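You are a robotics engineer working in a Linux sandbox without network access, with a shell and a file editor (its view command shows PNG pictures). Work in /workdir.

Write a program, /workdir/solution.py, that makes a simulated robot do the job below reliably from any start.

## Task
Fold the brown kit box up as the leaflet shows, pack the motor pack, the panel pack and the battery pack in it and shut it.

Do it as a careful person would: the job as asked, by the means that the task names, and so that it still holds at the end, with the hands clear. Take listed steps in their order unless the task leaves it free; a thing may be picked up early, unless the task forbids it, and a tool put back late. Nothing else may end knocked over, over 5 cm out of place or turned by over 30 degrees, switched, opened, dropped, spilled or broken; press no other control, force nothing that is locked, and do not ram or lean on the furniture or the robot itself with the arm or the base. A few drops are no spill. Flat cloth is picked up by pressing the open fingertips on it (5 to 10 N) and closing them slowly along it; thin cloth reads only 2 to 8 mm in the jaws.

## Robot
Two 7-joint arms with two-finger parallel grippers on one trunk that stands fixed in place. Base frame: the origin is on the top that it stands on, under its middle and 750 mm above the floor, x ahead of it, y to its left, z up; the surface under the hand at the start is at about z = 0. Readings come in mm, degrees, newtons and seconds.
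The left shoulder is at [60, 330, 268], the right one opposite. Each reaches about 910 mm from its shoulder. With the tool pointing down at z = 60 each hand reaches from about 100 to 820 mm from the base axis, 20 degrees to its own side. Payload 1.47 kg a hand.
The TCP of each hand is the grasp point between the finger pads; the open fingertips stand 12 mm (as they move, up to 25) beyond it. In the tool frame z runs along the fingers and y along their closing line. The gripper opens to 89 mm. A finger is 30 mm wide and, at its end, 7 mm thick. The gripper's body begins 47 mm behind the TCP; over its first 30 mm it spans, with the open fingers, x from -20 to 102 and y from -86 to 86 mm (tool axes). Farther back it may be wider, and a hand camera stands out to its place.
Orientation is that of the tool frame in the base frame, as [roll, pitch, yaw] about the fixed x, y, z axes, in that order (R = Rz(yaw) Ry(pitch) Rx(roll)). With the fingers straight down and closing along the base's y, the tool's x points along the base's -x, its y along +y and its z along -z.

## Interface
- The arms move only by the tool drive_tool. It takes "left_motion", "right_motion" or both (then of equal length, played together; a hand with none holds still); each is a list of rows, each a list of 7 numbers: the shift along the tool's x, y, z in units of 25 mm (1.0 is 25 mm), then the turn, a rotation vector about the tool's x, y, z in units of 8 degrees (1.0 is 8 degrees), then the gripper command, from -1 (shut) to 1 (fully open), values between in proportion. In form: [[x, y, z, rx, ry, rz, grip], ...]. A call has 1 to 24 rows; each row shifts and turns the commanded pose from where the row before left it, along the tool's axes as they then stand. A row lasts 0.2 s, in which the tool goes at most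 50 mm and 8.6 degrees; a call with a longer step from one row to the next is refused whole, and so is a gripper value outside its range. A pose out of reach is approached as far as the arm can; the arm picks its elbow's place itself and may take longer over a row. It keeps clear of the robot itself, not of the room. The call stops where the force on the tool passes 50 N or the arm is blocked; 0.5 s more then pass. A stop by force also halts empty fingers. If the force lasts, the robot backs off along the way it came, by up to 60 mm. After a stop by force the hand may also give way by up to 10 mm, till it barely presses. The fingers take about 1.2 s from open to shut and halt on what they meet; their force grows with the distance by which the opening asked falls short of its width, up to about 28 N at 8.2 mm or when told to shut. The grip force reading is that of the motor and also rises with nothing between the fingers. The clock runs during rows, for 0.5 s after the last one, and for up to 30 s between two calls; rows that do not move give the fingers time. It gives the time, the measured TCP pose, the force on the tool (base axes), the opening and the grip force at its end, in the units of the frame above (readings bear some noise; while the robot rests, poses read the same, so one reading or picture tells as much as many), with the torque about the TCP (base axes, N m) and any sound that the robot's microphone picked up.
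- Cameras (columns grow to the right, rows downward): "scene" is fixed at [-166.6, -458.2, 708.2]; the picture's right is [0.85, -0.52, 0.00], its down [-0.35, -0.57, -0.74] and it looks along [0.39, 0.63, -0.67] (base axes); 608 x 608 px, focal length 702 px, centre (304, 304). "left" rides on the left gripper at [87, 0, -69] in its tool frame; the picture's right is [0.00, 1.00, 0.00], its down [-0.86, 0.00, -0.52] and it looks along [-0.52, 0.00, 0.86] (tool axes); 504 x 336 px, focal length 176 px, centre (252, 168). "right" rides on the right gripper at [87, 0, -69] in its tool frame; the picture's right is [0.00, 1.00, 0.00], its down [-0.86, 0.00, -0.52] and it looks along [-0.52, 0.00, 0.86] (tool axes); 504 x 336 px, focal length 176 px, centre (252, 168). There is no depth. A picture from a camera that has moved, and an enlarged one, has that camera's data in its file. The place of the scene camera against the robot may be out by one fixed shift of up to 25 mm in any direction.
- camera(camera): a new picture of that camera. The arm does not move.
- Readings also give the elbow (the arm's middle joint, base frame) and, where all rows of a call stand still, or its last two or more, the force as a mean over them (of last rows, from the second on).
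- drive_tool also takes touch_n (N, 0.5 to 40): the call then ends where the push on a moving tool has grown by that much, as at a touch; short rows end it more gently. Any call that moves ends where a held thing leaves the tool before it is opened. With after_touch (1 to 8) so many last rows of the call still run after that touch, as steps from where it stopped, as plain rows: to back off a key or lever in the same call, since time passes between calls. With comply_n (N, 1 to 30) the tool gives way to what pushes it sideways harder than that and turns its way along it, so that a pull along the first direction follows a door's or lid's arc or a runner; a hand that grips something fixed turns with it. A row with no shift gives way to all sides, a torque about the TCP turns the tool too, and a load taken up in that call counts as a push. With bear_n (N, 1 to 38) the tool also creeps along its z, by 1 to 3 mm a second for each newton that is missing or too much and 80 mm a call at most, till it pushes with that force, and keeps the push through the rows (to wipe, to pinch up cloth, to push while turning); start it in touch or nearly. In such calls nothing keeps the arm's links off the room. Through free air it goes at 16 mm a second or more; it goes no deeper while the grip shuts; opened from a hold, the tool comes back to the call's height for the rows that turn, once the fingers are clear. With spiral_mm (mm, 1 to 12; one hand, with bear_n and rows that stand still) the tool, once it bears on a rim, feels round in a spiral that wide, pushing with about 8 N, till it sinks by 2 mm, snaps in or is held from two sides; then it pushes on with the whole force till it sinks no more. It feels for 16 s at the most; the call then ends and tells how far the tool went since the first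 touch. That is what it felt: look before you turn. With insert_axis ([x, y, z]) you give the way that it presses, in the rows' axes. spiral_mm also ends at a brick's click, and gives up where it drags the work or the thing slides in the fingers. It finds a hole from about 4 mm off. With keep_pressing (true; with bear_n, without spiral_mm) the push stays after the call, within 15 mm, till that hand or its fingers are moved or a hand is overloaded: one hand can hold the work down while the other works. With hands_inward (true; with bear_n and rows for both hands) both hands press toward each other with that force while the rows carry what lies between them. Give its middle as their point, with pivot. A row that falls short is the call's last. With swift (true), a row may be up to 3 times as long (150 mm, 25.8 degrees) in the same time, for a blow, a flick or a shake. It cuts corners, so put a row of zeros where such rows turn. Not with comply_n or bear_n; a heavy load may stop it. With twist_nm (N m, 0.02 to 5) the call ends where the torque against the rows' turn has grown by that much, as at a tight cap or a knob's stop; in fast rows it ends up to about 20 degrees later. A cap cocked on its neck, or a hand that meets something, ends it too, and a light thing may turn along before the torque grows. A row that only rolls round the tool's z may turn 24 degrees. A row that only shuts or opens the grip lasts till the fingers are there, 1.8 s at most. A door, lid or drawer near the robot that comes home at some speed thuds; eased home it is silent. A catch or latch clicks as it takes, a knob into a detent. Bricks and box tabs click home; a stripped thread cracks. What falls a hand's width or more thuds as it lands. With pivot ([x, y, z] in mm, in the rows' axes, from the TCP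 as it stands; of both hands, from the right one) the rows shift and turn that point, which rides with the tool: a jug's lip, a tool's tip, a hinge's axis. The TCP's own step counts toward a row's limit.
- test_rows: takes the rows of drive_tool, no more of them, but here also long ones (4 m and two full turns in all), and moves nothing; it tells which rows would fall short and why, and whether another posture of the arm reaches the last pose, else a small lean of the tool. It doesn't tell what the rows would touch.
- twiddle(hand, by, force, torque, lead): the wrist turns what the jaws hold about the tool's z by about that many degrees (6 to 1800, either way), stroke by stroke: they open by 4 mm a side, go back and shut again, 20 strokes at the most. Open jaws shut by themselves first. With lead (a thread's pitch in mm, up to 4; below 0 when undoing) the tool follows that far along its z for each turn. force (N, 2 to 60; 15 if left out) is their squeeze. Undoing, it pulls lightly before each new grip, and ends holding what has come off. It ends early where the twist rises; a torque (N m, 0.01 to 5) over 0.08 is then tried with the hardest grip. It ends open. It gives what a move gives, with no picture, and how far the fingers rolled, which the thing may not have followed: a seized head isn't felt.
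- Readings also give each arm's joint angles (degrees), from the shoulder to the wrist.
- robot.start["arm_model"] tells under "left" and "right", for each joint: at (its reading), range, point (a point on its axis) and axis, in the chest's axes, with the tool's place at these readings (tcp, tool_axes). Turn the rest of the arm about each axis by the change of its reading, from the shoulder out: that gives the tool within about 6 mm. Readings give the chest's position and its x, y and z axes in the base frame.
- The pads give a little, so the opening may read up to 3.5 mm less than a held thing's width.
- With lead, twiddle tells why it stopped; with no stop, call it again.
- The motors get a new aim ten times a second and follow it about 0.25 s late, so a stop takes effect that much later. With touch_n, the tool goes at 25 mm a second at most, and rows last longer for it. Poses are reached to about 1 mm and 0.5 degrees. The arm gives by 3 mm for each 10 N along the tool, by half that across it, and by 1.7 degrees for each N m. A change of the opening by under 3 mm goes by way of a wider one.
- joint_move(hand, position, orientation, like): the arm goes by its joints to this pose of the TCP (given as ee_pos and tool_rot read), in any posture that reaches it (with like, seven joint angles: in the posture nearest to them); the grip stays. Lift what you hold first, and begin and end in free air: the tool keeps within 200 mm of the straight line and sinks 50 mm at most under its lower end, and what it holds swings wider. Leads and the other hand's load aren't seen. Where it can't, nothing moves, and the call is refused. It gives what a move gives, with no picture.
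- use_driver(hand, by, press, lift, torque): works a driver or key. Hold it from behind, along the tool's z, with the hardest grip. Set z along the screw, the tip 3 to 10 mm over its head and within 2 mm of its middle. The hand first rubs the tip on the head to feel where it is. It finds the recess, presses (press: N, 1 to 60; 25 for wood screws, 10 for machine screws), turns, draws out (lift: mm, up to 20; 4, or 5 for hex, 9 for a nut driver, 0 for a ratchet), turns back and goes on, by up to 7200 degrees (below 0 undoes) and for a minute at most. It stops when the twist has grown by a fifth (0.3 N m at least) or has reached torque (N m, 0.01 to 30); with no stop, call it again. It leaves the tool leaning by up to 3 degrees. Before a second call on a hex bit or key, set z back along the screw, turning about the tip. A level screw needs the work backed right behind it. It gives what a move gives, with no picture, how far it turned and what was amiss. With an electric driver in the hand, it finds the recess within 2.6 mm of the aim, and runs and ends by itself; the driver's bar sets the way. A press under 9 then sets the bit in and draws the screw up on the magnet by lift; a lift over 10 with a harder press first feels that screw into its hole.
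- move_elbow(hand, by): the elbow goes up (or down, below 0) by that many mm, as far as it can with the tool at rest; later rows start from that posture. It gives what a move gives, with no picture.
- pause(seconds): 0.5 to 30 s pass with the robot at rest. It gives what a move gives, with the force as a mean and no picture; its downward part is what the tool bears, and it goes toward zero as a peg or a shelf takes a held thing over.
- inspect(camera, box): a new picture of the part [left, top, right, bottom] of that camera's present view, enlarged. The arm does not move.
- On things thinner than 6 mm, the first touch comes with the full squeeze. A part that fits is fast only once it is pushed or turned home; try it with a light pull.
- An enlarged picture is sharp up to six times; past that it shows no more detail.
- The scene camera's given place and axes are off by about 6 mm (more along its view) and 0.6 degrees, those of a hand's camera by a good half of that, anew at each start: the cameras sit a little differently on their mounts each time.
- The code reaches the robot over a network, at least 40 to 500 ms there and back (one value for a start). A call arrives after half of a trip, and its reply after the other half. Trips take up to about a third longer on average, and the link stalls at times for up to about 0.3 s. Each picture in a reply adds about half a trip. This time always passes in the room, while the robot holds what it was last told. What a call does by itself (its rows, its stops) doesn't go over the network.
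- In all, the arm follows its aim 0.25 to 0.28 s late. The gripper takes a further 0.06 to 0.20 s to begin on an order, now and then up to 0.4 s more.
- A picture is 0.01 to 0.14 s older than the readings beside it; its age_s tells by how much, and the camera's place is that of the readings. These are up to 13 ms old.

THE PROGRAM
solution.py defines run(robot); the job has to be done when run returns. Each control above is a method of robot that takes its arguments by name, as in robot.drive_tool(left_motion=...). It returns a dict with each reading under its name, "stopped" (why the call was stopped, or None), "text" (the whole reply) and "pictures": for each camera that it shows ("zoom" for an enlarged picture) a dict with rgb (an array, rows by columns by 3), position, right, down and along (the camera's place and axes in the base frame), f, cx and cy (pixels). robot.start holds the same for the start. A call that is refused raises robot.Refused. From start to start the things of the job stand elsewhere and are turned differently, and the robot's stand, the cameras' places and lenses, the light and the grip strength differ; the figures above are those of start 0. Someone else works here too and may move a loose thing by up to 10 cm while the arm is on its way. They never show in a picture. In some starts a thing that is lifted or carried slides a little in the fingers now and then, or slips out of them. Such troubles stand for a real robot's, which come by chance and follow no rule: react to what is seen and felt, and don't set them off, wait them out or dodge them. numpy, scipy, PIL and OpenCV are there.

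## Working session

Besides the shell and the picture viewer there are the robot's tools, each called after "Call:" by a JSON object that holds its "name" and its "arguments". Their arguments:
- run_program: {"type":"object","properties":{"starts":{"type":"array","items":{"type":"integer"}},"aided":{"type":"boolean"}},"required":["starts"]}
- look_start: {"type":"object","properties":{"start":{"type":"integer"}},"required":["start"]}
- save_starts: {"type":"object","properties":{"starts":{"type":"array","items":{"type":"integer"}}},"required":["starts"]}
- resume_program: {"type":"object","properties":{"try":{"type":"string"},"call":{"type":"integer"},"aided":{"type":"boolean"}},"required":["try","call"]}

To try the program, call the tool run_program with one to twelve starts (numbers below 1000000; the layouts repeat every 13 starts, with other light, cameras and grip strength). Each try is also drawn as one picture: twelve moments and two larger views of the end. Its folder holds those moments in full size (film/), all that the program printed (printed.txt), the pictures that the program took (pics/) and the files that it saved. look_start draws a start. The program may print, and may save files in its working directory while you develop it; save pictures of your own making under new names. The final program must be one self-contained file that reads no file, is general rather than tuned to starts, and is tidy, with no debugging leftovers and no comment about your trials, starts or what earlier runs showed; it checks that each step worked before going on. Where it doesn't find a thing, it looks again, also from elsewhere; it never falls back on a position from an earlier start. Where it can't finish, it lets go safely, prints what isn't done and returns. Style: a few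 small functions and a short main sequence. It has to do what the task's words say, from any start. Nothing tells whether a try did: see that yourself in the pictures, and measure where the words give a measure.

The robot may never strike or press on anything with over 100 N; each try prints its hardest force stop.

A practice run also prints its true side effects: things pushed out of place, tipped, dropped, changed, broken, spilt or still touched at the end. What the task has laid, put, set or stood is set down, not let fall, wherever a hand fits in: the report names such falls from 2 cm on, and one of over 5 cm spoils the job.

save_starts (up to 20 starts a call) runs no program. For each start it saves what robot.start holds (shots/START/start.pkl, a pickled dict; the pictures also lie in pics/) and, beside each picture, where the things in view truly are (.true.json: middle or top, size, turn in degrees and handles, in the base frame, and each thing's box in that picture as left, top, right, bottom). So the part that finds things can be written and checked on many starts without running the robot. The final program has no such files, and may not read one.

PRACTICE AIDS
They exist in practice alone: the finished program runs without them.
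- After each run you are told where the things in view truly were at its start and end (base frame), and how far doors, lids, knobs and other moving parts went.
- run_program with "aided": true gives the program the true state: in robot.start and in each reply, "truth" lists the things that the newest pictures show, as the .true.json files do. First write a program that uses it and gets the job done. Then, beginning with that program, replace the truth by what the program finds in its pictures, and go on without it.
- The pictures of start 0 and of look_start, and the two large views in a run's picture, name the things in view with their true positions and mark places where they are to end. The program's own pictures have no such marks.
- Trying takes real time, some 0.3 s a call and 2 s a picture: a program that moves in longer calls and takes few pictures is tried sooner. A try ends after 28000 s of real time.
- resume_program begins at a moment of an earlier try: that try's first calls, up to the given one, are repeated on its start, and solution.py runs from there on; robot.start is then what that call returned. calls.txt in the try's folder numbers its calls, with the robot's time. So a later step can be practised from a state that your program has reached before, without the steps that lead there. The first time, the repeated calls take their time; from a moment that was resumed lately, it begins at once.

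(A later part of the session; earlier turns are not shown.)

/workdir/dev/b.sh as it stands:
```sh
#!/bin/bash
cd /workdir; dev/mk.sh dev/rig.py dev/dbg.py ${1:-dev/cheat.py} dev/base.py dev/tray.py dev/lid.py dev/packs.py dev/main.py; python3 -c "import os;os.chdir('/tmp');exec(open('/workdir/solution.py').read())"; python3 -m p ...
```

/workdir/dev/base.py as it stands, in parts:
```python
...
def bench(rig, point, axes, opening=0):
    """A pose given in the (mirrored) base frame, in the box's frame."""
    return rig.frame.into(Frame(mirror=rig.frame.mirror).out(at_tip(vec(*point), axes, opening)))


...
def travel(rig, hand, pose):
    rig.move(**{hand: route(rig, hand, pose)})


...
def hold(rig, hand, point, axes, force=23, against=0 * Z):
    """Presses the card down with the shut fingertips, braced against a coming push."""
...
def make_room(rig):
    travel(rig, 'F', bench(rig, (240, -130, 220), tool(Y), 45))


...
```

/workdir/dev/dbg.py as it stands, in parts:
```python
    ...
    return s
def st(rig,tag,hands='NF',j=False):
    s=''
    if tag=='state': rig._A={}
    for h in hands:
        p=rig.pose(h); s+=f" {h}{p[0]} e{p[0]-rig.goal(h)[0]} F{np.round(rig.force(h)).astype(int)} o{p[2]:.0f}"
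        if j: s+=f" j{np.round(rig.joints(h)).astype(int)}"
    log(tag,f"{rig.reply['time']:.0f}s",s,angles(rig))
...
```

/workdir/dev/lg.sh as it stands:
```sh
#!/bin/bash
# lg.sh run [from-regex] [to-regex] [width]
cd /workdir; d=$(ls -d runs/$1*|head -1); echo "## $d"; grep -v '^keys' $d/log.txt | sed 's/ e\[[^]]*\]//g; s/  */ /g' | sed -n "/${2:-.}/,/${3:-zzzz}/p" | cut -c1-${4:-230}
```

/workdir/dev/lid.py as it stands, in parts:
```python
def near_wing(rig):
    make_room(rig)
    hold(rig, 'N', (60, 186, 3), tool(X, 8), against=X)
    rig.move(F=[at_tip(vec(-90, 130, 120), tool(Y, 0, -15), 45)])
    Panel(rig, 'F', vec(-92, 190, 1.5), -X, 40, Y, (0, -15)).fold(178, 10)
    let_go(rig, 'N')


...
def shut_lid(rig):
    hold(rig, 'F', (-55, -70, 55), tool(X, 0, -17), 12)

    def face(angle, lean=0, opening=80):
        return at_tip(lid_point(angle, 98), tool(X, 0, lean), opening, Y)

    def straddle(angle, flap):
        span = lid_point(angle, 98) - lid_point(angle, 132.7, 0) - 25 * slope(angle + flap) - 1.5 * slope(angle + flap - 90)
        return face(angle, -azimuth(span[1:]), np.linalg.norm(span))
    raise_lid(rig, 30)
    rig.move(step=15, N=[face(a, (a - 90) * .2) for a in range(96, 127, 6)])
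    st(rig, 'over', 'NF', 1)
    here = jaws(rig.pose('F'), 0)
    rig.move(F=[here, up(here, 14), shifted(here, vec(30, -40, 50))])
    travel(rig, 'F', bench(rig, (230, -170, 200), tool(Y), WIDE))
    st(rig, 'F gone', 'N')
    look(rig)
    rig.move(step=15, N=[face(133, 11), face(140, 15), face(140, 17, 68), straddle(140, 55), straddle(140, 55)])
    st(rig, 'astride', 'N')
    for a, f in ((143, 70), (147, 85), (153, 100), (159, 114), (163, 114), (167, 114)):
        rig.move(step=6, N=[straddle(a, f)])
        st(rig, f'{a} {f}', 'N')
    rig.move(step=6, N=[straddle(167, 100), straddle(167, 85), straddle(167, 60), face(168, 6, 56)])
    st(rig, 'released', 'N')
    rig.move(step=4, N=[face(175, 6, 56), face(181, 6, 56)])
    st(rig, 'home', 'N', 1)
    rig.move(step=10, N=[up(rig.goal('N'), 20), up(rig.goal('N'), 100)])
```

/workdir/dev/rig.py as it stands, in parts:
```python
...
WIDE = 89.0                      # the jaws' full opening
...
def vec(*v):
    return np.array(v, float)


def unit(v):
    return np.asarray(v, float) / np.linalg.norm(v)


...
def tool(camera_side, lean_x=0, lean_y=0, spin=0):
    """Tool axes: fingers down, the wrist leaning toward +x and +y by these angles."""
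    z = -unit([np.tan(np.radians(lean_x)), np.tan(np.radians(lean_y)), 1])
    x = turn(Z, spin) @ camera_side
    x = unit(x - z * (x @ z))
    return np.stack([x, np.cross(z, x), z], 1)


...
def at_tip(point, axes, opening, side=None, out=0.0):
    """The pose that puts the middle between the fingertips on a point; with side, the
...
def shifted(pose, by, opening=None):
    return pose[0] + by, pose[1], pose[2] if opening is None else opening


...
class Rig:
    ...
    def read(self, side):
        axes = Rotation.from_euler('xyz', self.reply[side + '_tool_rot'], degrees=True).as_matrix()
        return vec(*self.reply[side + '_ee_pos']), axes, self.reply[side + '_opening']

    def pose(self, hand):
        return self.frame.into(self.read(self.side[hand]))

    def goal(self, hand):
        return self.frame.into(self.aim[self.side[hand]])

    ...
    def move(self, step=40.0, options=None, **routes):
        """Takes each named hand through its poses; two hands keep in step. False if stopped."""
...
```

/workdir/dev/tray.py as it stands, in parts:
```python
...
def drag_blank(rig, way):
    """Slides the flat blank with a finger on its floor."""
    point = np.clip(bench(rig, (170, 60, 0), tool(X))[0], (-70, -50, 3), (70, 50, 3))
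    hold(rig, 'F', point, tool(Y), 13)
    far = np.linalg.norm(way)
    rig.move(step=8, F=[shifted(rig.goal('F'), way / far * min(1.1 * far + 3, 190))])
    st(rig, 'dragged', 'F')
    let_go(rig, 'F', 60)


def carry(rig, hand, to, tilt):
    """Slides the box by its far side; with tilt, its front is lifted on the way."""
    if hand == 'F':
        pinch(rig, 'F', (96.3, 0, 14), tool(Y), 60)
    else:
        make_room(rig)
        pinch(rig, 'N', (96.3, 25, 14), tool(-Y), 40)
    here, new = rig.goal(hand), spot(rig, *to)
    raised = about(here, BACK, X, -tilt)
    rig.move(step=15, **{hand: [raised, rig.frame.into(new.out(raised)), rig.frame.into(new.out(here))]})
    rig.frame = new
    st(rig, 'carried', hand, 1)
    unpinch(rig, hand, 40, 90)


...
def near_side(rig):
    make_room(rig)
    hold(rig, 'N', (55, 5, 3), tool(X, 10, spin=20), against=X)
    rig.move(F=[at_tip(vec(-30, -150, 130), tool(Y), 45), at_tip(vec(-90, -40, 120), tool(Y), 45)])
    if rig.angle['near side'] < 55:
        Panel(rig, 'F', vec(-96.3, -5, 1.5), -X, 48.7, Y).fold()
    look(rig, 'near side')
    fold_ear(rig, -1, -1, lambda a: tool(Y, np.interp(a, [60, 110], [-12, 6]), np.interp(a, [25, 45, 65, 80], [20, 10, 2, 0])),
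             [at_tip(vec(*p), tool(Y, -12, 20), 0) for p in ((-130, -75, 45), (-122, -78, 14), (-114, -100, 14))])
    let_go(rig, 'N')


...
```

Call:
{"name": "run_program", "arguments": {"starts": [0,2,10], "aided": true}}

```text
start 0: the program ran to its end; ended at 411 s after 232 calls; force stops 0; side effects: none; picture: runs/056_start0/film.png
truly, at the start (base frame, mm): brown kit box middle [163.0, 152.0, 2.0], turned 0.0 degrees; motor pack middle [318.0, -121.0, 22.0], turned 127.0 degrees; brown kit box inside top [163.0, 154.0, 3.0], turned 0.0 degrees; panel pack middle [252.0, -162.0, 17.0], turned 118.0 degrees; box leaflet middle [420.0, 187.0, 133.0], turned -88.0 degrees; pack board middle [252.0, -162.0, 4.0], turned 122.0 degrees; brown kit box right front ear middle [284.0, 56.0, 2.0], turned to -0.0 degrees (shut 90.0, open 0.0); brown kit box right side middle [284.0, 153.0, 2.0], turned to 0.0 degrees (shut 90.0, open 0.0); brown kit box right back ear middle [283.0, 248.0, 2.0], turned to 0.0 degrees (shut 90.0, open 0.0); brown kit box inner wall middle [164.0, 2.0, 2.0], turned to 0.0 degrees (shut 90.0, open 0.0); brown kit box wall top middle [164.0, 29.0, 2.0], turned to -0.0 degrees (shut 90.0, open 0.0); brown kit box right lid wing middle [272.0, 342.0, 2.0], turned to 0.0 degrees (shut 90.0, open 0.0); brown kit box front wall middle [164.0, 57.0, 2.0], turned to -0.0 degrees (shut 90.0, open 0.0)
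truly, at the end (base frame, mm): brown kit box middle [171.0, -23.0, 6.0], turned 0.0 degrees; motor pack middle [318.0, -121.0, 22.0], turned 127.0 degrees; brown kit box inside top [171.0, -21.0, 8.0], turned 0.0 degrees; panel pack middle [252.0, -162.0, 17.0], turned 118.0 degrees; battery pack middle [186.0, -203.0, 18.0], turned 130.0 degrees; brown kit box right side middle [268.0, -23.0, 31.0], turned to 89.9 degrees (shut 90.0, open 0.0); brown kit box right back ear middle [241.0, 44.0, 28.0], turned to 93.5 degrees (shut 90.0, open 0.0); brown kit box back wall middle [172.0, 73.0, 3.0], turned to 1.9 degrees (shut 90.0, open 0.0); brown kit box inner wall middle [171.0, -86.0, 34.0], turned to 91.0 degrees (shut 90.0, open 0.0); brown kit box wall top middle [170.0, -89.0, 57.0], turned to 88.2 degrees (shut 90.0, open 0.0); brown kit box front wall middle [171.0, -94.0, 33.0], turned to 89.4 degrees (shut 90.0, open 0.0); brown kit box right lid wing middle [283.0, 165.0, 4.0], turned to 0.1 degrees (shut 90.0, open 0.0); brown kit box left back ear middle [102.0, 46.0, 27.0], turned to 91.6 degrees (shut 90.0, open 0.0); pack board middle [252.0, -162.0, 4.0], turned 122.0 degrees; brown kit box lid middle [173.0, 163.0, 3.0], turned to 0.5 degrees (shut 90.0, open 0.0); brown kit box left side middle [75.0, -21.0, 29.0], turned to 89.6 degrees (shut 90.0, open 0.0)
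truly, parts that move: brown kit box right front ear turns from 90 (shut) to 0 (open) degrees: -0 at the start, -23.5 to 148.7 on the way, 89.6 at the end; brown kit box right side turns from 90 (shut) to 0 (open) degrees: 0 at the start, 0 to 145.7 on the way, 89.9 at the end; brown kit box right back ear turns from 90 (shut) to 0 (open) degrees: 0 at the start, -23.5 to 172 on the way, 93.5 at the end; brown kit box inner wall turns from 90 (shut) to 0 (open) degrees: 0 at the start, 0 to 109.2 on the way, 91 at the end; brown kit box wall top turns from 90 (shut) to 0 (open) degrees: -0 at the start, -0 to 90.9 on the way, 88.2 at the end; brown kit box right lid wing turns from 90 (shut) to 0 (open) degrees: 0 at the start, 0 to 0.1 on the way, 0.1 at the end; brown kit box front wall turns from 90 (shut) to 0 (open) degrees: -0 at the start, -0.2 to 90.6 on the way, 89.4 at the end; brown kit box lid turns from 90 (shut) to 0 (open) degrees: 0 at the start, -0.2 to 0.5 on the way, 0.5 at the end
carry: a pose was out of reach
Stopped: a pose was out of reach. Not done: near wing, far wing, fold flap, back wall, pack box, shut lid

start 2: the program ran to its end; ended at 445 s after 273 calls; force stops 1, the hardest at 50 N; side effects: none; picture: runs/056_start2/film.png
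truly, at the start (base frame, mm): brown kit box middle [164.0, -141.0, 2.0], turned -12.0 degrees; motor pack middle [84.0, -575.0, 22.0], turned -52.0 degrees; brown kit box inside top [164.0, -139.0, 3.0], turned -12.0 degrees; panel pack middle [149.0, -532.0, 17.0], turned -61.0 degrees; battery pack middle [215.0, -490.0, 18.0], turned -49.0 degrees; box leaflet middle [462.0, -191.0, 133.0], turned -106.0 degrees; brown kit box right back ear middle [301.0, -71.0, 2.0], turned to 0.0 degrees (shut 90.0, open 0.0); brown kit box right lid wing middle [309.0, 23.0, 2.0], turned to 0.0 degrees (shut 90.0, open 0.0); pack board middle [149.0, -532.0, 4.0], turned -57.0 degrees; brown kit box right side middle [282.0, -165.0, 2.0], turned to 0.0 degrees (shut 90.0, open 0.0); yellow t-shirt middle [101.0, -1023.0, 36.0]; brown kit box back wall middle [183.0, -47.0, 2.0], turned to -0.0 degrees (shut 90.0, open 0.0); brown kit box lid middle [201.0, 42.0, 2.0], turned to 0.0 degrees (shut 90.0, open 0.0); brown kit box lid flap middle [218.0, 126.0, 2.0], turned to 0.0 degrees (shut 90.0, open 0.0); brown kit box right front ear middle [262.0, -260.0, 2.0], turned to -0.0 degrees (shut 90.0, open 0.0); blue tray middle [195.0, -1035.0, 20.0], turned -90.0 degrees
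truly, at the end (base frame, mm): brown kit box middle [173.0, -21.0, 2.0], turned 0.0 degrees; motor pack middle [84.0, -575.0, 22.0], turned -52.0 degrees; brown kit box inside top [173.0, -19.0, 3.0], turned 0.0 degrees; panel pack middle [149.0, -532.0, 17.0], turned -61.0 degrees; battery pack middle [215.0, -490.0, 18.0], turned -49.0 degrees; brown kit box right side middle [269.0, -20.0, 26.0], turned to 90.0 degrees (shut 90.0, open 0.0); brown kit box right back ear middle [242.0, 47.0, 25.0], turned to 92.6 degrees (shut 90.0, open 0.0); brown kit box back wall middle [172.0, 75.0, 2.0], turned to 0.0 degrees (shut 90.0, open 0.0); brown kit box inner wall middle [173.0, -85.0, 26.0], turned to 90.0 degrees (shut 90.0, open 0.0); brown kit box wall top middle [173.0, -89.0, 50.0], turned to 89.2 degrees (shut 90.0, open 0.0); brown kit box front wall middle [173.0, -92.0, 26.0], turned to 89.4 degrees (shut 90.0, open 0.0); brown kit box right lid wing middle [282.0, 169.0, 2.0], turned to 0.1 degrees (shut 90.0, open 0.0); brown kit box left back ear middle [103.0, 47.0, 26.0], turned to 91.6 degrees (shut 90.0, open 0.0); brown kit box lid middle [172.0, 166.0, 2.0], turned to -0.0 degrees (shut 90.0, open 0.0); brown kit box left side middle [76.0, -21.0, 26.0], turned to 89.5 degrees (shut 90.0, open 0.0); brown kit box left lid wing middle [62.0, 168.0, 2.0], turned to 0.2 degrees (shut 90.0, open 0.0)
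truly, parts that move: brown kit box right back ear turns from 90 (shut) to 0 (open) degrees: 0 at the start, -24.2 to 172 on the way, 92.6 at the end; brown kit box right lid wing turns from 90 (shut) to 0 (open) degrees: 0 at the start, 0 to 0.2 on the way, 0.1 at the end; brown kit box right side turns from 90 (shut) to 0 (open) degrees: 0 at the start, 0 to 146.1 on the way, 90 at the end; brown kit box back wall turns from 90 (shut) to 0 (open) degrees: -0 at the start, -0.4 to 0.7 on the way, 0 at the end; brown kit box lid turns from 90 (shut) to 0 (open) degrees: 0 at the start, -0.2 to 0.2 on the way, -0 at the end; brown kit box lid flap turns from 90 (shut) to 0 (open) degrees: 0 at the start, 0 to 0 on the way, -0 at the end; brown kit box right front ear turns from 90 (shut) to 0 (open) degrees: -0 at the start, -24.3 to 147.1 on the way, 89.6 at the end; brown kit box inner wall turns from 90 (shut) to 0 (open) degrees: 0 at the start, -0.8 to 108.6 on the way, 90 at the end
drag_blank: stopped in row 3 (right hand): the force on the tool passed its limit at 50 N (the readings are from after the stop); the commanded pose is now the measured one
carry: a pose was out of reach
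Stopped: a pose was out of reach. Not done: near wing, far wing, fold flap, back wall, pack box, shut lid

start 10: the program ran to its end; ended at 423 s after 255 calls; force stops 0; side effects: none; picture: runs/056_start10/film.png
truly, at the start (base frame, mm): brown kit box middle [73.0, -180.0, 2.0], turned -172.0 degrees; motor pack middle [155.0, 72.0, 22.0], turned -1.0 degrees; brown kit box inside top [73.0, -182.0, 3.0], turned -172.0 degrees; panel pack middle [163.0, 150.0, 17.0], turned -10.0 degrees; battery pack middle [171.0, 228.0, 18.0], turned 2.0 degrees; brown kit box left back ear middle [206.0, -257.0, 2.0], turned to 0.0 degrees (shut 90.0, open 0.0); brown kit box left lid wing middle [209.0, -352.0, 2.0], turned to 0.0 degrees (shut 90.0, open 0.0); brown kit box left side middle [192.0, -163.0, 2.0], turned to 0.0 degrees (shut 90.0, open 0.0); pack board middle [163.0, 150.0, 4.0], turned -6.0 degrees; brown kit box left front ear middle [178.0, -66.0, 2.0], turned to -0.0 degrees (shut 90.0, open 0.0); brown kit box back wall middle [87.0, -275.0, 2.0], turned to -0.0 degrees (shut 90.0, open 0.0); brown kit box lid middle [100.0, -365.0, 2.0], turned to 0.0 degrees (shut 90.0, open 0.0)
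truly, at the end (base frame, mm): brown kit box middle [175.0, 24.0, 9.0], turned -180.0 degrees; motor pack middle [259.0, 325.0, 14.0], turned 0.0 degrees; brown kit box inside top [175.0, 22.0, 11.0], turned -180.0 degrees; panel pack middle [165.0, 155.0, 17.0], turned -9.0 degrees; battery pack middle [172.0, 233.0, 18.0], turned 3.0 degrees; brown kit box left side middle [271.0, 24.0, 34.0], turned to 91.6 degrees (shut 90.0, open 0.0); brown kit box left back ear middle [244.0, -43.0, 31.0], turned to 93.0 degrees (shut 90.0, open 0.0); brown kit box back wall middle [175.0, -72.0, 7.0], turned to -0.4 degrees (shut 90.0, open 0.0); brown kit box inner wall middle [175.0, 88.0, 35.0], turned to 91.3 degrees (shut 90.0, open 0.0); brown kit box wall top middle [175.0, 92.0, 59.0], turned to 87.8 degrees (shut 90.0, open 0.0); brown kit box front wall middle [175.0, 95.0, 35.0], turned to 89.4 degrees (shut 90.0, open 0.0); brown kit box left lid wing middle [285.0, -165.0, 5.0], turned to 0.1 degrees (shut 90.0, open 0.0); brown kit box right back ear middle [105.0, -42.0, 32.0], turned to 94.7 degrees (shut 90.0, open 0.0); brown kit box lid middle [175.0, -162.0, 4.0], turned to 0.3 degrees (shut 90.0, open 0.0); pack board middle [165.0, 155.0, 4.0], turned -5.0 degrees; brown kit box right side middle [78.0, 24.0, 33.0], turned to 89.8 degrees (shut 90.0, open 0.0)
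truly, parts that move: brown kit box left back ear turns from 90 (shut) to 0 (open) degrees: 0 at the start, -23 to 172 on the way, 93 at the end; brown kit box left lid wing turns from 90 (shut) to 0 (open) degrees: 0 at the start, 0 to 0.1 on the way, 0.1 at the end; brown kit box left side turns from 90 (shut) to 0 (open) degrees: 0 at the start, 0 to 145.6 on the way, 91.6 at the end; brown kit box left front ear turns from 90 (shut) to 0 (open) degrees: -0 at the start, -23 to 147.3 on the way, 89.6 at the end; brown kit box back wall turns from 90 (shut) to 0 (open) degrees: -0 at the start, -0.4 to 0.7 on the way, -0.4 at the end; brown kit box lid turns from 90 (shut) to 0 (open) degrees: 0 at the start, -0.1 to 0.3 on the way, 0.3 at the end; brown kit box lid flap turns from 90 (shut) to 0 (open) degrees: 0 at the start, 0 to 0 on the way, -0 at the end; brown kit box front wall turns from 90 (shut) to 0 (open) degrees: -0 at the start, -0.2 to 90.6 on the way, 89.4 at the end
carry: a pose was out of reach
Stopped: a pose was out of reach. Not done: near wing, far wing, fold flap, back wall, pack box, shut lid
```

```bash
cd /workdir; dev/lg.sh 056_start0 . zzz 170 | grep -v -E '^(table|released|first| high| off|beside|ear |before|up|astride|side in|loose|deep)' | cut -c1-150; dev/lg.sh 056_start2 . 'survey done' 150 | grep -v home
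```

```text
## runs/056_start0
home 10s N[127. 177.8 342. ] F[0 0 0] o89 j[ 54 -60 -27 135 -24 101 35] box[0 0 2] 0
home 15s F[ 0.2 -84.6 230.5] F[0 1 1] o88 j[111 -28 -36 144 -18 43 -2] box[0 0 2] 0
reset 17s F[ -0.4 -86.1 231.2] F[0 0 1] o88 j[ 62 -24 11 145 15 42 -27] box[0 0 2] 0
bring [-55. -6. 0.] 0.0
hold 27s F[ 7.1 -49.8 27.2] F[-1 0 11] o0 j[ 59 17 16 134 -10 29 -7] box[0 1 2] 0
dragged 29s F[-52.3 -56.2 27.4] F[ 5 1 12] o0 box[-50 -4 2] -3
home 30s N[127. 177.8 342. ] F[0 0 1] o89 j[ 54 -60 -27 135 -24 101 35] box[-51 -4 2] -3
home 33s F[ -0.4 -84.9 232.1] F[0 0 0] o74 j[ 61 -24 12 144 15 43 -27] box[-51 -4 2] -3
bring [-3.9 -2.2 0. ] 3.0
home 61s N[168.2 191.1 341.3] F[ 1 -1 0] o89 j[ 48 -58 -25 136 -21 99 31] box[0 0 2] 0
home 64s F[ 22.7 -79.3 231. ] F[0 0 0] o88 j[ 75 -25 4 146 7 41 -16] box[0 0 2] 0
==== survey done, calls 42
state 64s box[0 0 2] 0
bring [-3.9 -2.2 0. ] 3.0
hold 80s N[-67.3 -45.1 27.6] F[-8 1 23] o0 j[ 48 -22 59 168 27 37 -104] box[ 1 -1 2] 0
lean 87s F[123.4 -9.8 26.7] F[13 2 0] o47 j[ 70 24 -2 122 8 36 -25] box[ 1 -1 2] 0
folded 95s F[63.5 -9.3 49.3] F[ 9 -6 13] o25 j[ 66 20 5 122 18 42 -30] fbe=-22 ffe=-22 fs=145 box[ 2 -1 2] 0
left 98s F[ 97.6 -9. 135.3] F[ 0 -1 1] o40 fbe=-10 ffe=-10 fs=75 box[ 2 -1 2] 0
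home 132s N[165.6 193.6 341.4] F[ 0 0 -1] o89 j[-23 -51 13 137 10 93 -14] box[1 0 2] 0
reset 134s N[166.2 192.1 342.1] F[0 0 0] o89 j[ 54 -60 -28 135 -24 101 35] box[1 0 2] 0
home 137s F[ 20.2 -79.4 231.4] F[ 1 -1 0] o89 j[ 74 -25 4 146 8 42 -17] box[1 0 2] 0
==== far_side done, calls 80
state 137s fbe=76 ffe=76 fs=68 box[0 0 2] 0
bring [72.8 4.8 0. ] 10.0
pinched 143s F[96. -1. 39.4] F[0 1 2] o3 j[ 71 22 2 123 0 35 -14] fs=90 box[-1 0 2] 0
carried 145s F[96.8 0.3 39.4] F[-1 -1 4] o3 j[ 63 28 3 112 -1 40 -30] box[0 2 2] 0
home 148s N[123.2 168.4 342.4] F[-1 0 0] o89 j[ 54 -60 -28 135 -24 101 35] fs=75 box[0 2 2] 0
home 150s F[ -9.8 -80.5 231.4] F[0 1 0] o89 j[ 66 -22 4 144 11 42 -28] box[0 2 2] 0
bring [-0.2 -2. 0. ] 0.0
hold 166s N[58.9 4.3 28.7] F[ 6 1 25] o0 j[ 58 -12 -22 168 4 29 61] box[ 0 -1 2] 0
lean 174s F[-122.6 -4.1 25.3] F[-14 -1 4] o48 j[ 74 20 16 131 -19 31 7] box[-1 -1 2] 0
folded 183s F[-61.8 -4.3 48.1] F[-11 -7 17] o26 j[ 74 17 12 129 -32 35 14] nbe=-26 nfe=-26 ns=147 box[ 0 -2 1] 0
left 186s F[-97.8 -5.8 133.3] F[ 1 -1 0] o40 nbe=-12 nfe=-12 ns=75 box[ 0 -2 2] 0
home 203s N[125.6 168.4 342.6] F[1 0 0] o89 j[ 53 -59 -27 135 -24 100 33] box[-1 0 2] 0
home 207s F[-10. -80.4 230.6] F[ 0 -1 0] o88 j[ 74 -22 -4 144 7 41 -24] box[-1 0 2] 0
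==== near_side done, calls 119
state 207s fbe=76 ffe=76 fs=75 nbe=-12 nfe=76 ns=74 box[0 0 2] 0
bring [ 1. -0.1 0. ] 0.0
hold 220s N[71. 38.9 28.3] F[-2 8 22] o0 j[ 60 -17 -33 171 -11 30 46] box[ 2 -3 2] 0
lean 224s F[ 55.5 -152.7 25. ] F[ 2 -12 9] o48 j[ 80 8 -20 148 15 21 -141] box[0 0 2] 0
off 0.4241307864946293 more 7.370748110188572
curled 227s F[ 53.5 -126.6 70.8] F[-4 -9 9] o47 iw=39 wt=23 box[0 1 2] 0
pinched 232s F[ 54.2 -125.5 54.9] F[-1 -5 2] o3 fw=4 iw=64 wt=22 box[0 0 2] 0
back 237s F[ 54.5 -112.3 167. ] F[-1 0 0] o40 ffe=76 fw=40 iw=20 ns=71 wt=9 box[0 0 2] 0
home 242s N[123.1 171.6 341.7] F[0 1 0] o86 j[ 52 -60 -27 135 -23 100 34] nfe=76 box[0 0 2] 0
home 247s F[ -9.1 -77.5 232.2] F[-1 0 1] o88 j[ 75 -22 -5 143 6 42 -24] box[0 0 2] 0
==== front_wall done, calls 144
state 247s fbe=76 ffe=76 fs=72 fw=40 iw=20 nbe=-12 nfe=76 ns=71 wt=9 box[0 0 2] 0
bring [-0.6 3.1 0. ] 0.0
pinched 256s N[94.1 36.4 38.1] F[0 0 1] o3 j[ 28 -16 5 171 3 25 127] ffe=86 fs=90 fw=38 box[-2 -1 2] 0
press 267s F[-72.3 -65.1 66.7] F[ -3 -10 14] o65 wt=51 box[-1 3 2] -2
 ! 159 stopped in row 9 (right hand): the held thing left the tool
 ! 160 stopped in row 3 (left hand): the held thing left the tool
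roll 279s N[ 55.3 -56.9 43.7] F[1 1 3] o39 F[-71.9 -70.3 64.4] F[-1 0 0] o62 iw=46 wt=91 box[ 1 -1 2] -1
squeezed 285s N[ 54.9 -67.7 34.2] F[ 0 -1 0] o17 F[-72.1 -70. 67.8] F[-1 1 2] o62 iw=94 wt=76 box[ 1 -3 3] 0 t1
squeezed 288s N[ 55.1 -67.2 34.6] F[ 1 -1 -2] o10 F[-72.3 -70.1 67.8] F[-2 1 2] o62 iw=109 wt=71 box[0 0 3] 1 t1
 ! 168 heard: click, click
lean 293s F[-69.4 -67.8 60.3] F[ 2 -11 27] o68 j[ 80 5 4 143 -26 30 11] iw=91 wt=88 box[0 0 2] 0
 ! 172 stopped in row 1 (right hand): the held thing left the tool
home 304s N[121.7 167.3 342.9] F[ 0 0 -1] o88 j[ 43 -56 -23 136 -19 98 27] box[1 0 2] 1
home 307s F[ -8.6 -84. 232.3] F[0 0 0] o89 j[ 80 -22 -9 143 3 42 -22] box[1 0 2] 1
==== roll_wall done, calls 180
state 307s fbe=76 ffe=90 fs=89 fw=89 iw=91 nbe=-12 nfe=90 ns=90 wt=88 box[0 0 2] 0
bring [-14.3 -91.9 0. ] -7.0
pinched 317s N[97.1 25.2 38. ] F[ 0 -1 1] o3 j[ 80 -23 -58 168 -40 31 -23] box[1 0 2] 0
carried 319s N[98. 24.9 38.3] F[0 0 0] o3 j[111 -5 -65 157 -10 25 -34] box[1 0 2] 0
home 327s N[103.9 272.4 343.1] F[-1 0 1] o89 j[ 52 -60 -27 135 -23 101 34] box[1 0 2] 0
home 330s F[ -1.1 8.2 230.2] F[0 0 1] o89 j[ 79 -22 -8 144 4 41 -21] box[1 0 2] 0
bring [-1. 0. 0.] 0.0
hold 338s F[-50.2 -27. 28.2] F[-1 -2 13] o0 j[ 78 4 1 154 4 16 -16] box[0 0 2] 0
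behind 343s N[ 88.5 105.1 37.2] F[ 0 -1 0] o44 j[ 99 -30 -73 165 -53 37 -16] box[0 0 2] 0
squeezed 346s N[94.9 48.6 38.7] F[2 6 3] o8 j[120 -22 -82 158 -43 33 -14] fbe=172 box[0 0 2] -1
left 351s N[ 87.5 107.4 97.8] F[0 0 0] o44 fbe=94 box[0 0 2] -1
pinched 355s N[97. 24. 38.6] F[2 1 0] o3 j[129 -15 -86 156 -32 29 -19] box[0 0 2] 0
behind 369s F[-87.4 103.8 37.3] F[0 1 1] o43 j[ 79 19 6 131 -4 22 -2] box[0 1 2] 0
squeezed 373s F[-95.1 43.4 37.5] F[ 2 3 -1] o8 j[ 76 10 9 144 -2 18 -4] nbe=172 box[ 0 -1 2] 1
left 377s F[-88.8 102.7 96.5] F[0 0 0] o43 nbe=92 box[0 1 2] 0
home 384s N[105.1 274. 343. ] F[0 1 0] o88 j[ 58 -61 -29 134 -26 102 37] box[0 1 2] 0
home 387s F[ -0.9 10.4 230.5] F[0 0 0] o89 j[ 72 -22 -2 144 8 41 -25] box[0 1 2] 0
==== back_ears done, calls 216
state 387s fbe=94 ffe=90 fs=90 fw=89 iw=91 nbe=92 nfe=90 ns=90 wt=88 box[0 0 2] 0
bring [-1. 1. 0.] 0.0
motor pack [ 132. -178. 22.] 127 0
panel pack [ 66. -219. 17.] 118 0
battery pack [ 0. -260. 18.] 130 0
home 387s N[105.1 273. 343. ] F[0 0 0] o88 j[ 58 -61 -29 134 -26 102 37] box[0 0 2] 0
home 387s F[ -0.9 9.4 230.5] F[0 0 0] o89 j[ 72 -22 -2 144 8 41 -25] box[0 0 2] 0
==== clear_the_way done, calls 221
state 387s fbe=94 ffe=90 fs=90 fw=89 iw=91 nbe=92 nfe=90 ns=90 wt=88 box[0 0 2] 0
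bring [-14. -77. 0.] 0.0
pinched 399s N[95.5 27.1 36.4] F[ 0 0 -1] o3 j[130 -14 -87 156 -30 29 -20] box[-1 1 2] 0
carried 401s N[96.2 24.5 39.2] F[-1 0 8] o3 j[ 166 -17 -113 145 -31 31 -11] bw=3 box[-1 -3 6] 0 t3
 ! 225 left hand out of reach, approached as far as the arm can: row 3 (row 3: the arm would meet the other arm; short by 25.0 mm and 0.0 degrees)
TROUBLE carry a pose was out of reach
at 403s N[96.1 24.7 41. ] F[0 0 0] o40 j[ 166 -17 -112 145 -31 32 -11] F[ 69.2 -110.9 245. ] F[ 0 0 -1] o45 j[ 60 -42 -10 149 -7 73 -35] box[-1 -3 6] 
 ! 227 left hand out of reach, approached as far as the arm can: row 1 (row 1: the arm would meet the other arm; short by 10.0 mm and 0.0 degrees)
 ! 228 left hand out of reach, approached as far as the arm can: row 1 (row 1: the arm would meet the other arm; short by 10.0 mm and 0.0 degrees)
 ! 229 left hand out of reach, approached as far as the arm can: row 1 (row 1: the arm would meet the other arm; short by 38.0 mm and 0.0 degrees)
 ! 231 left hand out of reach, approached as far as the arm can: row 1 (row 1: the arm would meet the other arm; short by 7.0 mm and 0.0 degrees)
 ! 232 left hand out of reach, approached as far as the arm can: row 1 (row 1: the arm would meet the other arm; short by 9.0 mm and 0.0 degrees)
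FAILED a pose was out of reach
at 411s N[95.9 24.9 41.7] F[ 0 0 -1] o64 j[ 166 -17 -112 145 -30 33 -11] F[ 69.2 -110.9 245. ] F[0 0 0] o45 j[ 60 -42 -10 149 -7 73 -35] box[-1 -3 6] 
## runs/056_start2
reset 15s F[-42.9 203. 231.3] F[0 0 1] o89 j[ 62 -24 11 145 15 42 -27] box[0 0 2] 0
bring [-114.4 269.1 0. ] 12.0
hold 23s F[-36. 50.9 27.2] F[ 1 -1 11] o0 j[ 56 -13 20 172 12 21 -14] box[-1 0 2] 0
dragged 29s F[-109.9 222.9 27.2] F[ 2 -7 17] o0 box[-58 135 2] -3
bring [-63.1 131.1 0. ] 15.0
hold 43s F[18.4 50. 27.1] F[ 1 0 11] o0 j[ 50 10 23 146 -10 25 6] box[0 1 2] 0
dragged 47s F[-53.3 194.6 27.2] F[ 3 -6 16] o0 box[-49 113 2] 2
bring [-13.5 18.4 0. ] 13.0
hold 62s F[ 66.5 -49.4 27.1] F[ 1 -2 13] o0 j[ 51 12 22 142 -10 27 5] box[0 0 2] 0
 ! 43 stopped in row 3 (right hand): the force on the tool passed its limit at 50 N (the readings are from after the stop)
TROUBLE drag_blank stopped in row 3 (right hand): the force on the tool passed its limit at 50 N (the readings are from after the stop); the commanded
at 63s N[122.3 238.1 342.1] F[ 0 -1 0] o89 j[ 54 -60 -27 135 -24 101 34] F[ 64.1 -45.7 27.4] F[0 0 1] o0 j[ 51 13 22 141 -10 28 6] box[-2 3 2] 0
bring [-10.9 16. 0. ] 13.0
hold 80s F[ 68.4 -50.3 27.1] F[-2 -2 13] o0 j[ 48 12 24 142 -11 27 6] box[0 1 2] 0
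dragged 81s F[ 56.8 -33.3 27.2] F[ 3 -6 13] o0 box[-7 12 2] 0
bring [-4. 4.2 0. ] 13.0
==== survey done, calls 82
state 114s box[0 0 2] 0
bring [-4. 4.2 0. ] 13.0
hold 129s N[-58.1 -49. 27.1] F[-8 2 22] o0 j[ 48 -21 58 168 25 37 -114] box[ 1 -1 2] 0
table 132s F[135.8 -9.2 25.3] F[ 0 -2 6] o45 j[ 57 21 9 128 3 33 -14] box[ 1 -1 2] 0
lean 135s F[123.8 -9.3 26.7] F[13 3 0] o47 j[ 58 20 9 129 3 32 -12] box[ 1 -1 2] 0
 high 0.0 off -0.6 more 9.6
first 137s F[116.5 -9.5 50.5] F[10 1 2] o46 fs=32 box[ 1 -1 2] 0
 off -0.0
released 138s F[130.4 -10.8 26.6] F[ 0 1 -1] o44 fs=10 box[ 1 -1 2] 0
folded 144s F[61.8 -8.1 49.4] F[10 -6 16] o26 j[ 58 17 14 129 17 37 -19] fbe=-24 ffe=-24 fs=146 box[ 1 -1 2] 0
left 146s F[ 98.8 -7.7 133.6] F[1 1 0] o39 fbe=-10 ffe=-10 fs=74 box[ 1 -1 2] 0
beside 151s F[108.7 -98.4 38.5] F[ 0 -1 0] o0 j[ 52 6 14 147 14 30 -23] ffe=18 fs=83 box[0 0 2] 0
ear in 155s F[ 73.8 -49.8 37.6] F[0 0 0] o0 j[ 56 12 16 139 9 31 -13] ffe=147 fs=72 box[1 0 2] 0
ear out 158s F[ 77.4 -104.5 91.9] F[ 0 -1 -1] o0 ffe=75 box[1 0 2] 0
beside 162s F[109.5 98.6 36.6] F[1 2 0] o0 j[ 59 35 11 103 2 44 -10] fbe=16 fs=84 box[1 0 2] 0
ear in 165s F[74.6 50.1 39.2] F[0 0 1] o0 j[ 60 27 13 116 4 38 -8] fbe=148 fs=71 box[1 0 2] 0
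ear out 167s F[ 76.5 102.9 89.8] F[ 0 0 -1] o0 fbe=76 box[1 0 2] 0
reset 183s N[130.5 225.1 342.7] F[1 0 0] o88 j[ 54 -60 -28 135 -24 101 35] box[1 0 2] 0
==== far_side done, calls 119
state 186s fbe=76 ffe=75 fs=70 box[0 0 2] 0
bring [71.3 24.7 0. ] 20.0
pinched 191s F[93.2 -1.9 38.6] F[0 0 1] o3 j[ 61 19 11 129 -6 33 -1] fs=89 box[-4 0 2] 0
carried 193s F[94.7 -1. 38.5] F[0 1 0] o3 j[ 53 29 13 112 -9 40 -26] box[-2 1 2] 0
bring [ 2.9 -1.4 0. ] 0.0
hold 212s N[58.2 4.7 28.6] F[ 5 0 21] o0 j[ 58 -13 -21 169 4 29 61] box[ 0 -1 2] 0
table 216s F[-134.9 -4. 25.5] F[ 0 -3 7] o46 j[ 64 21 28 130 -27 33 16] box[ 0 -1 2] 0
lean 220s F[-122.1 -4. 25.5] F[-13 -1 0] o48 j[ 62 21 28 130 -26 33 13] box[ 0 -1 2] 0
 high 0.2 off 1.0 more 12.3
first 222s F[-114.1 -4.5 50.4] F[-11 -2 2] o48 ns=32 box[ 0 -1 2] 0
 off 0.7
released 223s F[-128.1 -4.4 27.3] F[1 0 0] o45 ns=10 box[ 0 -1 2] 0
folded 228s F[-59.5 -4.3 49.6] F[-10 -8 18] o25 j[ 63 18 24 129 -38 37 18] nbe=-26 nfe=-26 ns=147 box[ 0 -1 1] 0
left 231s F[-96.9 -4.7 135.7] F[0 0 0] o40 nbe=-12 nfe=-12 ns=75 box[ 0 -1 2] 0
beside 236s F[-112.4 -93.9 34.4] F[-1 0 0] o0 j[ 66 18 27 131 -25 56 17] nfe=11 ns=82 box[0 0 2] 0
ear in 240s F[-68.5 -49.8 38.4] F[ 1 -1 1] o0 j[ 51 14 28 137 -2 32 -17] nfe=148 ns=71 box[0 0 2] 0
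ear out 242s F[ -78.9 -102.7 92. ] F[-1 0 0] o0 nfe=76 box[0 0 2] 0
==== near_side done, calls 158
state 250s fbe=76 ffe=75 fs=75 nbe=-12 nfe=75 ns=68 box[0 0 2] 0
bring [ 3.8 -1.5 0. ] 0.0
hold 262s N[70.5 40.4 28.4] F[-2 7 21] o0 j[ 60 -18 -34 172 -11 30 46] box[ 1 -1 2] 0
lean 266s F[ 56.4 -153.7 25.2] F[ 4 -12 8] o47 j[ 69 8 -10 149 12 20 -138] box[ 0 -1 2] 0
off -0.5910300933877011 more 7.929212132806413
curled 268s F[ 53.8 -129.3 69.7] F[ -3 -10 8] o47 iw=32 wt=26 box[-1 1 2] -1
released 269s F[ 53.4 -163.6 28.7] F[1 0 0] o45 iw=10 wt=7 box[0 1 2] -1
pinched 273s F[ 55.7 -125.1 56.6] F[ 0 -4 3] o3 fw=4 iw=55 wt=32 box[0 0 2] -1
up 276s F[ 56.5 -74.3 104.4] F[ 2 -4 -1] o3 ffe=88 fs=71 fw=86 iw=-1 nfe=88 wt=6 box[0 0 2] -1
back 278s F[ 55.1 -110.6 168.5] F[0 0 0] o40 ffe=75 fw=40 iw=17 nfe=76 wt=13 box[0 0 2] -1
==== front_wall done, calls 182
state 287s fbe=76 ffe=75 fs=71 fw=40 iw=17 nbe=-12 nfe=76 ns=68 wt=13 box[0 0 2] 0
bring [ 3. -0.3 0. ] 1.0
pinched 296s N[96.7 37.2 39.2] F[-1 0 1] o3 j[ 28 -17 5 172 3 25 126] ffe=86 fs=90 fw=36 box[0 1 2] 0
before 298s F[ -35.5 -182.4 79.7] F[ 0 -1 0] o0 box[0 1 2] 0
up 301s F[-46.6 -74.7 89.7] F[ 0 -3 1] o20 ffe=90 fw=91 iw=20 nfe=97 wt=18 box[-2 3 2] -1
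astride 303s F[-82.3 -71.3 62.1] F[ 3 -4 3] o89 iw=26 wt=23 box[-1 3 2] -1
side in 304s F[-74.1 -69.6 69.3] F[ 0 -3 5] o66 iw=33 nfe=90 ns=90 wt=27 box[-1 3 2] -1
press 306s F[-72.1 -63.6 66.2] F[-3 -9 13] o64 wt=58 box[-1 4 2] -1
 ! 197 stopped in row 9 (right hand): the held thing left the tool
roll 317s N[ 55.7 -56.8 43.4] F[2 1 2] o38 F[-71.7 -68.9 63.6] F[ 0 -1 1] o62 iw=41 wt=96 box[ 2 -1 2] 0
deep 320s N[ 55.3 -67.5 33. ] F[0 2 2] o21 F[-71.1 -68.9 65.4] F[ 0 -1 0] o62 iw=81 wt=84 box[ 1 -4 2] 0
squeezed 322s N[ 55.7 -67.6 33.9] F[ 0 -1 -1] o18 F[-71. -67.8 66.4] F[1 1 3] o63 iw=90 wt=78 box[ 1 -4 2] 0
loose 323s N[ 54.9 -68.4 33.7] F[2 1 0] o17 F[-71.6 -68.1 66.4] F[-1 1 3] o63 box[ 1 -4 2] 0
squeezed 325s N[ 54.9 -67.4 34.5] F[ 2 -2 -3] o17 F[-71.2 -67.7 67.1] F[-2 1 3] o63 iw=96 wt=74 box[ 0 -3 2] 1 t1
loose 326s N[ 55.6 -67.4 33.2] F[ 0 -1 -1] o16 F[-70.9 -68.5 66.2] F[-1 2 3] o63 box[ 1 -3 2] 1
squeezed 327s N[ 54.9 -66.9 34.6] F[ 1 -2 -3] o10 F[-71.7 -67.9 66.7] F[-2 3 3] o63 iw=109 wt=72 box[0 1 3] 1 t1
loose 329s N[ 54.4 -66.6 33.3] F[0 1 1] o11 F[-70.9 -69. 65.2] F[ 0 -1 0] o63 iw=100 wt=78 box[0 0 2] 1
 ! 207 heard: click, click
lean 332s F[-69. -66.3 60.7] F[ 1 -10 27] o67 j[ 71 7 14 141 -28 32 13] iw=91 wt=89 box[0 1 2] 1
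 ! 211 stopped in row 1 (right hand): the held thing left the tool
==== roll_wall done, calls 219
state 345s fbe=75 ffe=90 fs=89 fw=89 iw=90 nbe=-13 nfe=90 ns=90 wt=89 box[0 0 2] 0
bring [-13.3 -98.1 0. ] -6.0
pinched 354s N[96.1 25.3 38.6] F[-1 -1 0] o3 j[ 80 -25 -60 169 -43 32 -23] nbe=-16 box[-1 1 2] 0
carried 356s N[95.4 24.4 39.2] F[0 0 0] o3 j[114 -6 -68 157 -14 26 -32] nbe=-12 box[-1 0 2] 0
bring [1. 0. 0.] 0.0
hold 376s F[-49.9 -28. 27.9] F[ 0 -2 15] o0 j[ 66 4 12 155 0 17 -12] box[0 1 2] 0
behind 381s N[ 88.5 107.7 37.6] F[0 0 0] o44 j[ 98 -32 -74 165 -54 39 -15] box[0 1 2] 0
squeezed 384s N[94.2 46. 39.8] F[-1 6 6] o8 j[120 -23 -82 158 -45 34 -12] fbe=172 box[0 0 2] 0
left 389s N[ 87.2 105.2 96.9] F[1 0 0] o44 fbe=93 box[0 0 2] 0
pinched 393s N[96.2 26.2 39. ] F[2 1 0] o3 j[128 -17 -86 156 -35 30 -17] box[0 0 2] 0
beside 398s F[-107.5 92.2 38.2] F[-1 1 1] o0 j[ 69 17 17 137 -14 15 8] nbe=13 box[1 0 2] 0
ear in 402s F[-71.5 50.6 40.4] F[1 1 0] o0 j[ 66 14 17 135 -8 31 -1] nbe=157 box[0 0 2] 0
ear out 405s F[-74.4 103.6 95.2] F[1 0 0] o0 nbe=80 box[0 0 2] 0
behind 407s F[-87.9 101.6 39.3] F[ 0 -1 0] o44 j[ 68 19 17 132 -11 23 4] box[0 0 2] 0
squeezed 410s F[-94.6 44.4 37.4] F[1 3 1] o8 j[ 65 11 19 144 -9 18 2] nbe=172 box[ 1 -2 2] 1
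left 415s F[-87.4 103.1 95.7] F[ 0 -1 0] o43 nbe=92 box[0 0 2] 0
==== back_ears done, calls 257
state 424s fbe=93 ffe=90 fs=90 fw=89 iw=90 nbe=92 nfe=90 ns=90 wt=89 box[0 0 2] 0
bring [2. 1. 0.] 0.0
motor pack [ -99. -632. 22.] -52 0
panel pack [ -34. -589. 17.] -61 0
battery pack [ 32. -547. 18.] -49 0
==== clear_the_way done, calls 262
state 424s fbe=93 ffe=90 fs=90 fw=89 iw=90 nbe=92 nfe=90 ns=90 wt=89 box[0 0 2] 0
bring [-11. -77. 0.] 0.0
pinched 434s N[96.6 25.7 37.4] F[ 0 -1 0] o3 j[129 -15 -86 156 -32 29 -18] box[0 0 2] 0
carried 437s N[97. 24.8 37.2] F[ 0 -1 2] o3 j[ 167 -18 -114 145 -33 32 -8] box[ 1 -1 2] 0
 ! 266 left hand out of reach, approached as far as the arm can: row 3 (row 3: the arm would meet the other arm; short by 19.0 mm and 0.0 degrees)
TROUBLE carry a pose was out of reach
at 439s N[96.8 26.2 48.3] F[-1 0 0] o40 j[ 162 -16 -108 145 -30 33 -11] F[ 67. -112.7 243.3] F[0 1 0] o45 j[ 51 -43 -3 150 -2 72 -40] box[ 1 -1 2] 0
 ! 268 left hand out of reach, approached as far as the arm can: row 1 (row 1: the arm would meet the other arm; short by 7.0 mm and 0.0 degrees)
 ! 269 left hand out of reach, approached as far as the arm can: row 1 (row 1: the arm would meet the other arm; short by 8.0 mm and 0.0 degrees)
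 ! 270 left hand out of reach, approached as far as the arm can: row 1 (row 1: the arm would meet the other arm; short by 38.0 mm and 0.0 degrees)
 ! 272 left hand out of reach, approached as far as the arm can: row 1 (row 1: the arm would meet the other arm; short by 10.0 mm and 0.0 degrees)
 ! 273 left hand out of reach, approached as far as the arm can: row 1 (row 1: the arm would meet the other arm; short by 9.0 mm and 0.0 degrees)
FAILED a pose was out of reach
at 445s N[96.8 26.2 48.2] F[0 0 0] o64 j[ 162 -16 -108 145 -30 33 -11] F[ 67.1 -112.7 243.3] F[0 0 0] o45 j[ 51 -43 -3 150 -2 72 -40] box[ 1 -1 2] 0
```

```bash
cd /workdir; python3 - <<'E'
s=open('dev/base.py').read()
s=s.replace("bench(rig, (240, -130, 220), tool(Y), 45)","bench(rig, (275, -230, 230), tool(X), WIDE)")
open('dev/base.py','w').write(s)
s=open('dev/tray.py').read()
a=s.index("    point = np.clip(bench"); b=s.index("    st(rig, 'dragged'")
s=s[:a]+'''    far = np.linalg.norm(way)
    way = way / far * min(1.15 * far + 3, 190)
    point = np.clip(bench(rig, (150, 60, 0), tool(X))[0] - way, (-70, -50, 3), (70, 50, 3))
    hold(rig, 'F', point, tool(Y, 0, 14 * max(0, unit(way)[1])), 13)
    rig.move(step=8, F=[shifted(rig.goal('F'), way)])
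'''+s[b:]
s=s.replace("    rig.move(F=[at_tip(vec(-30, -150, 130), tool(Y), 45), at_tip(vec(-90, -40, 120), tool(Y), 45)])","    travel(rig, 'F', at_tip(vec(-30, -150, 130), tool(Y), 45))\n    rig.move(F=[at_tip(vec(-90, -40, 120), tool(Y), 45)])")
open('dev/tray.py','w').write(s)
s=open('dev/lid.py').read()
s=s.replace("    rig.move(F=[at_tip(vec(-90, 130, 120), tool(Y, 0, -15), 45)])","    travel(rig, 'F', at_tip(vec(-50, 0, 130), tool(Y, 0, -15), 45))\n    rig.move(F=[at_tip(vec(-90, 130, 120), tool(Y, 0, -15), 45)])")
s=s.replace("    travel(rig, 'F', bench(rig, (230, -170, 200), tool(Y), WIDE))\n","    make_room(rig)\n")
open('dev/lid.py','w').write(s)
s=open('dev/dbg.py').read()
s=s.replace("def st(rig,tag,hands='NF',j=False):\n","def st(rig,tag,hands='NF',j=False):\n    if tag=='home' and j==1 and rig.pose(hands)[0][2]>200: return\n")
open('dev/dbg.py','w').write(s)
E
dev/b.sh
```

```text
(no output)
```

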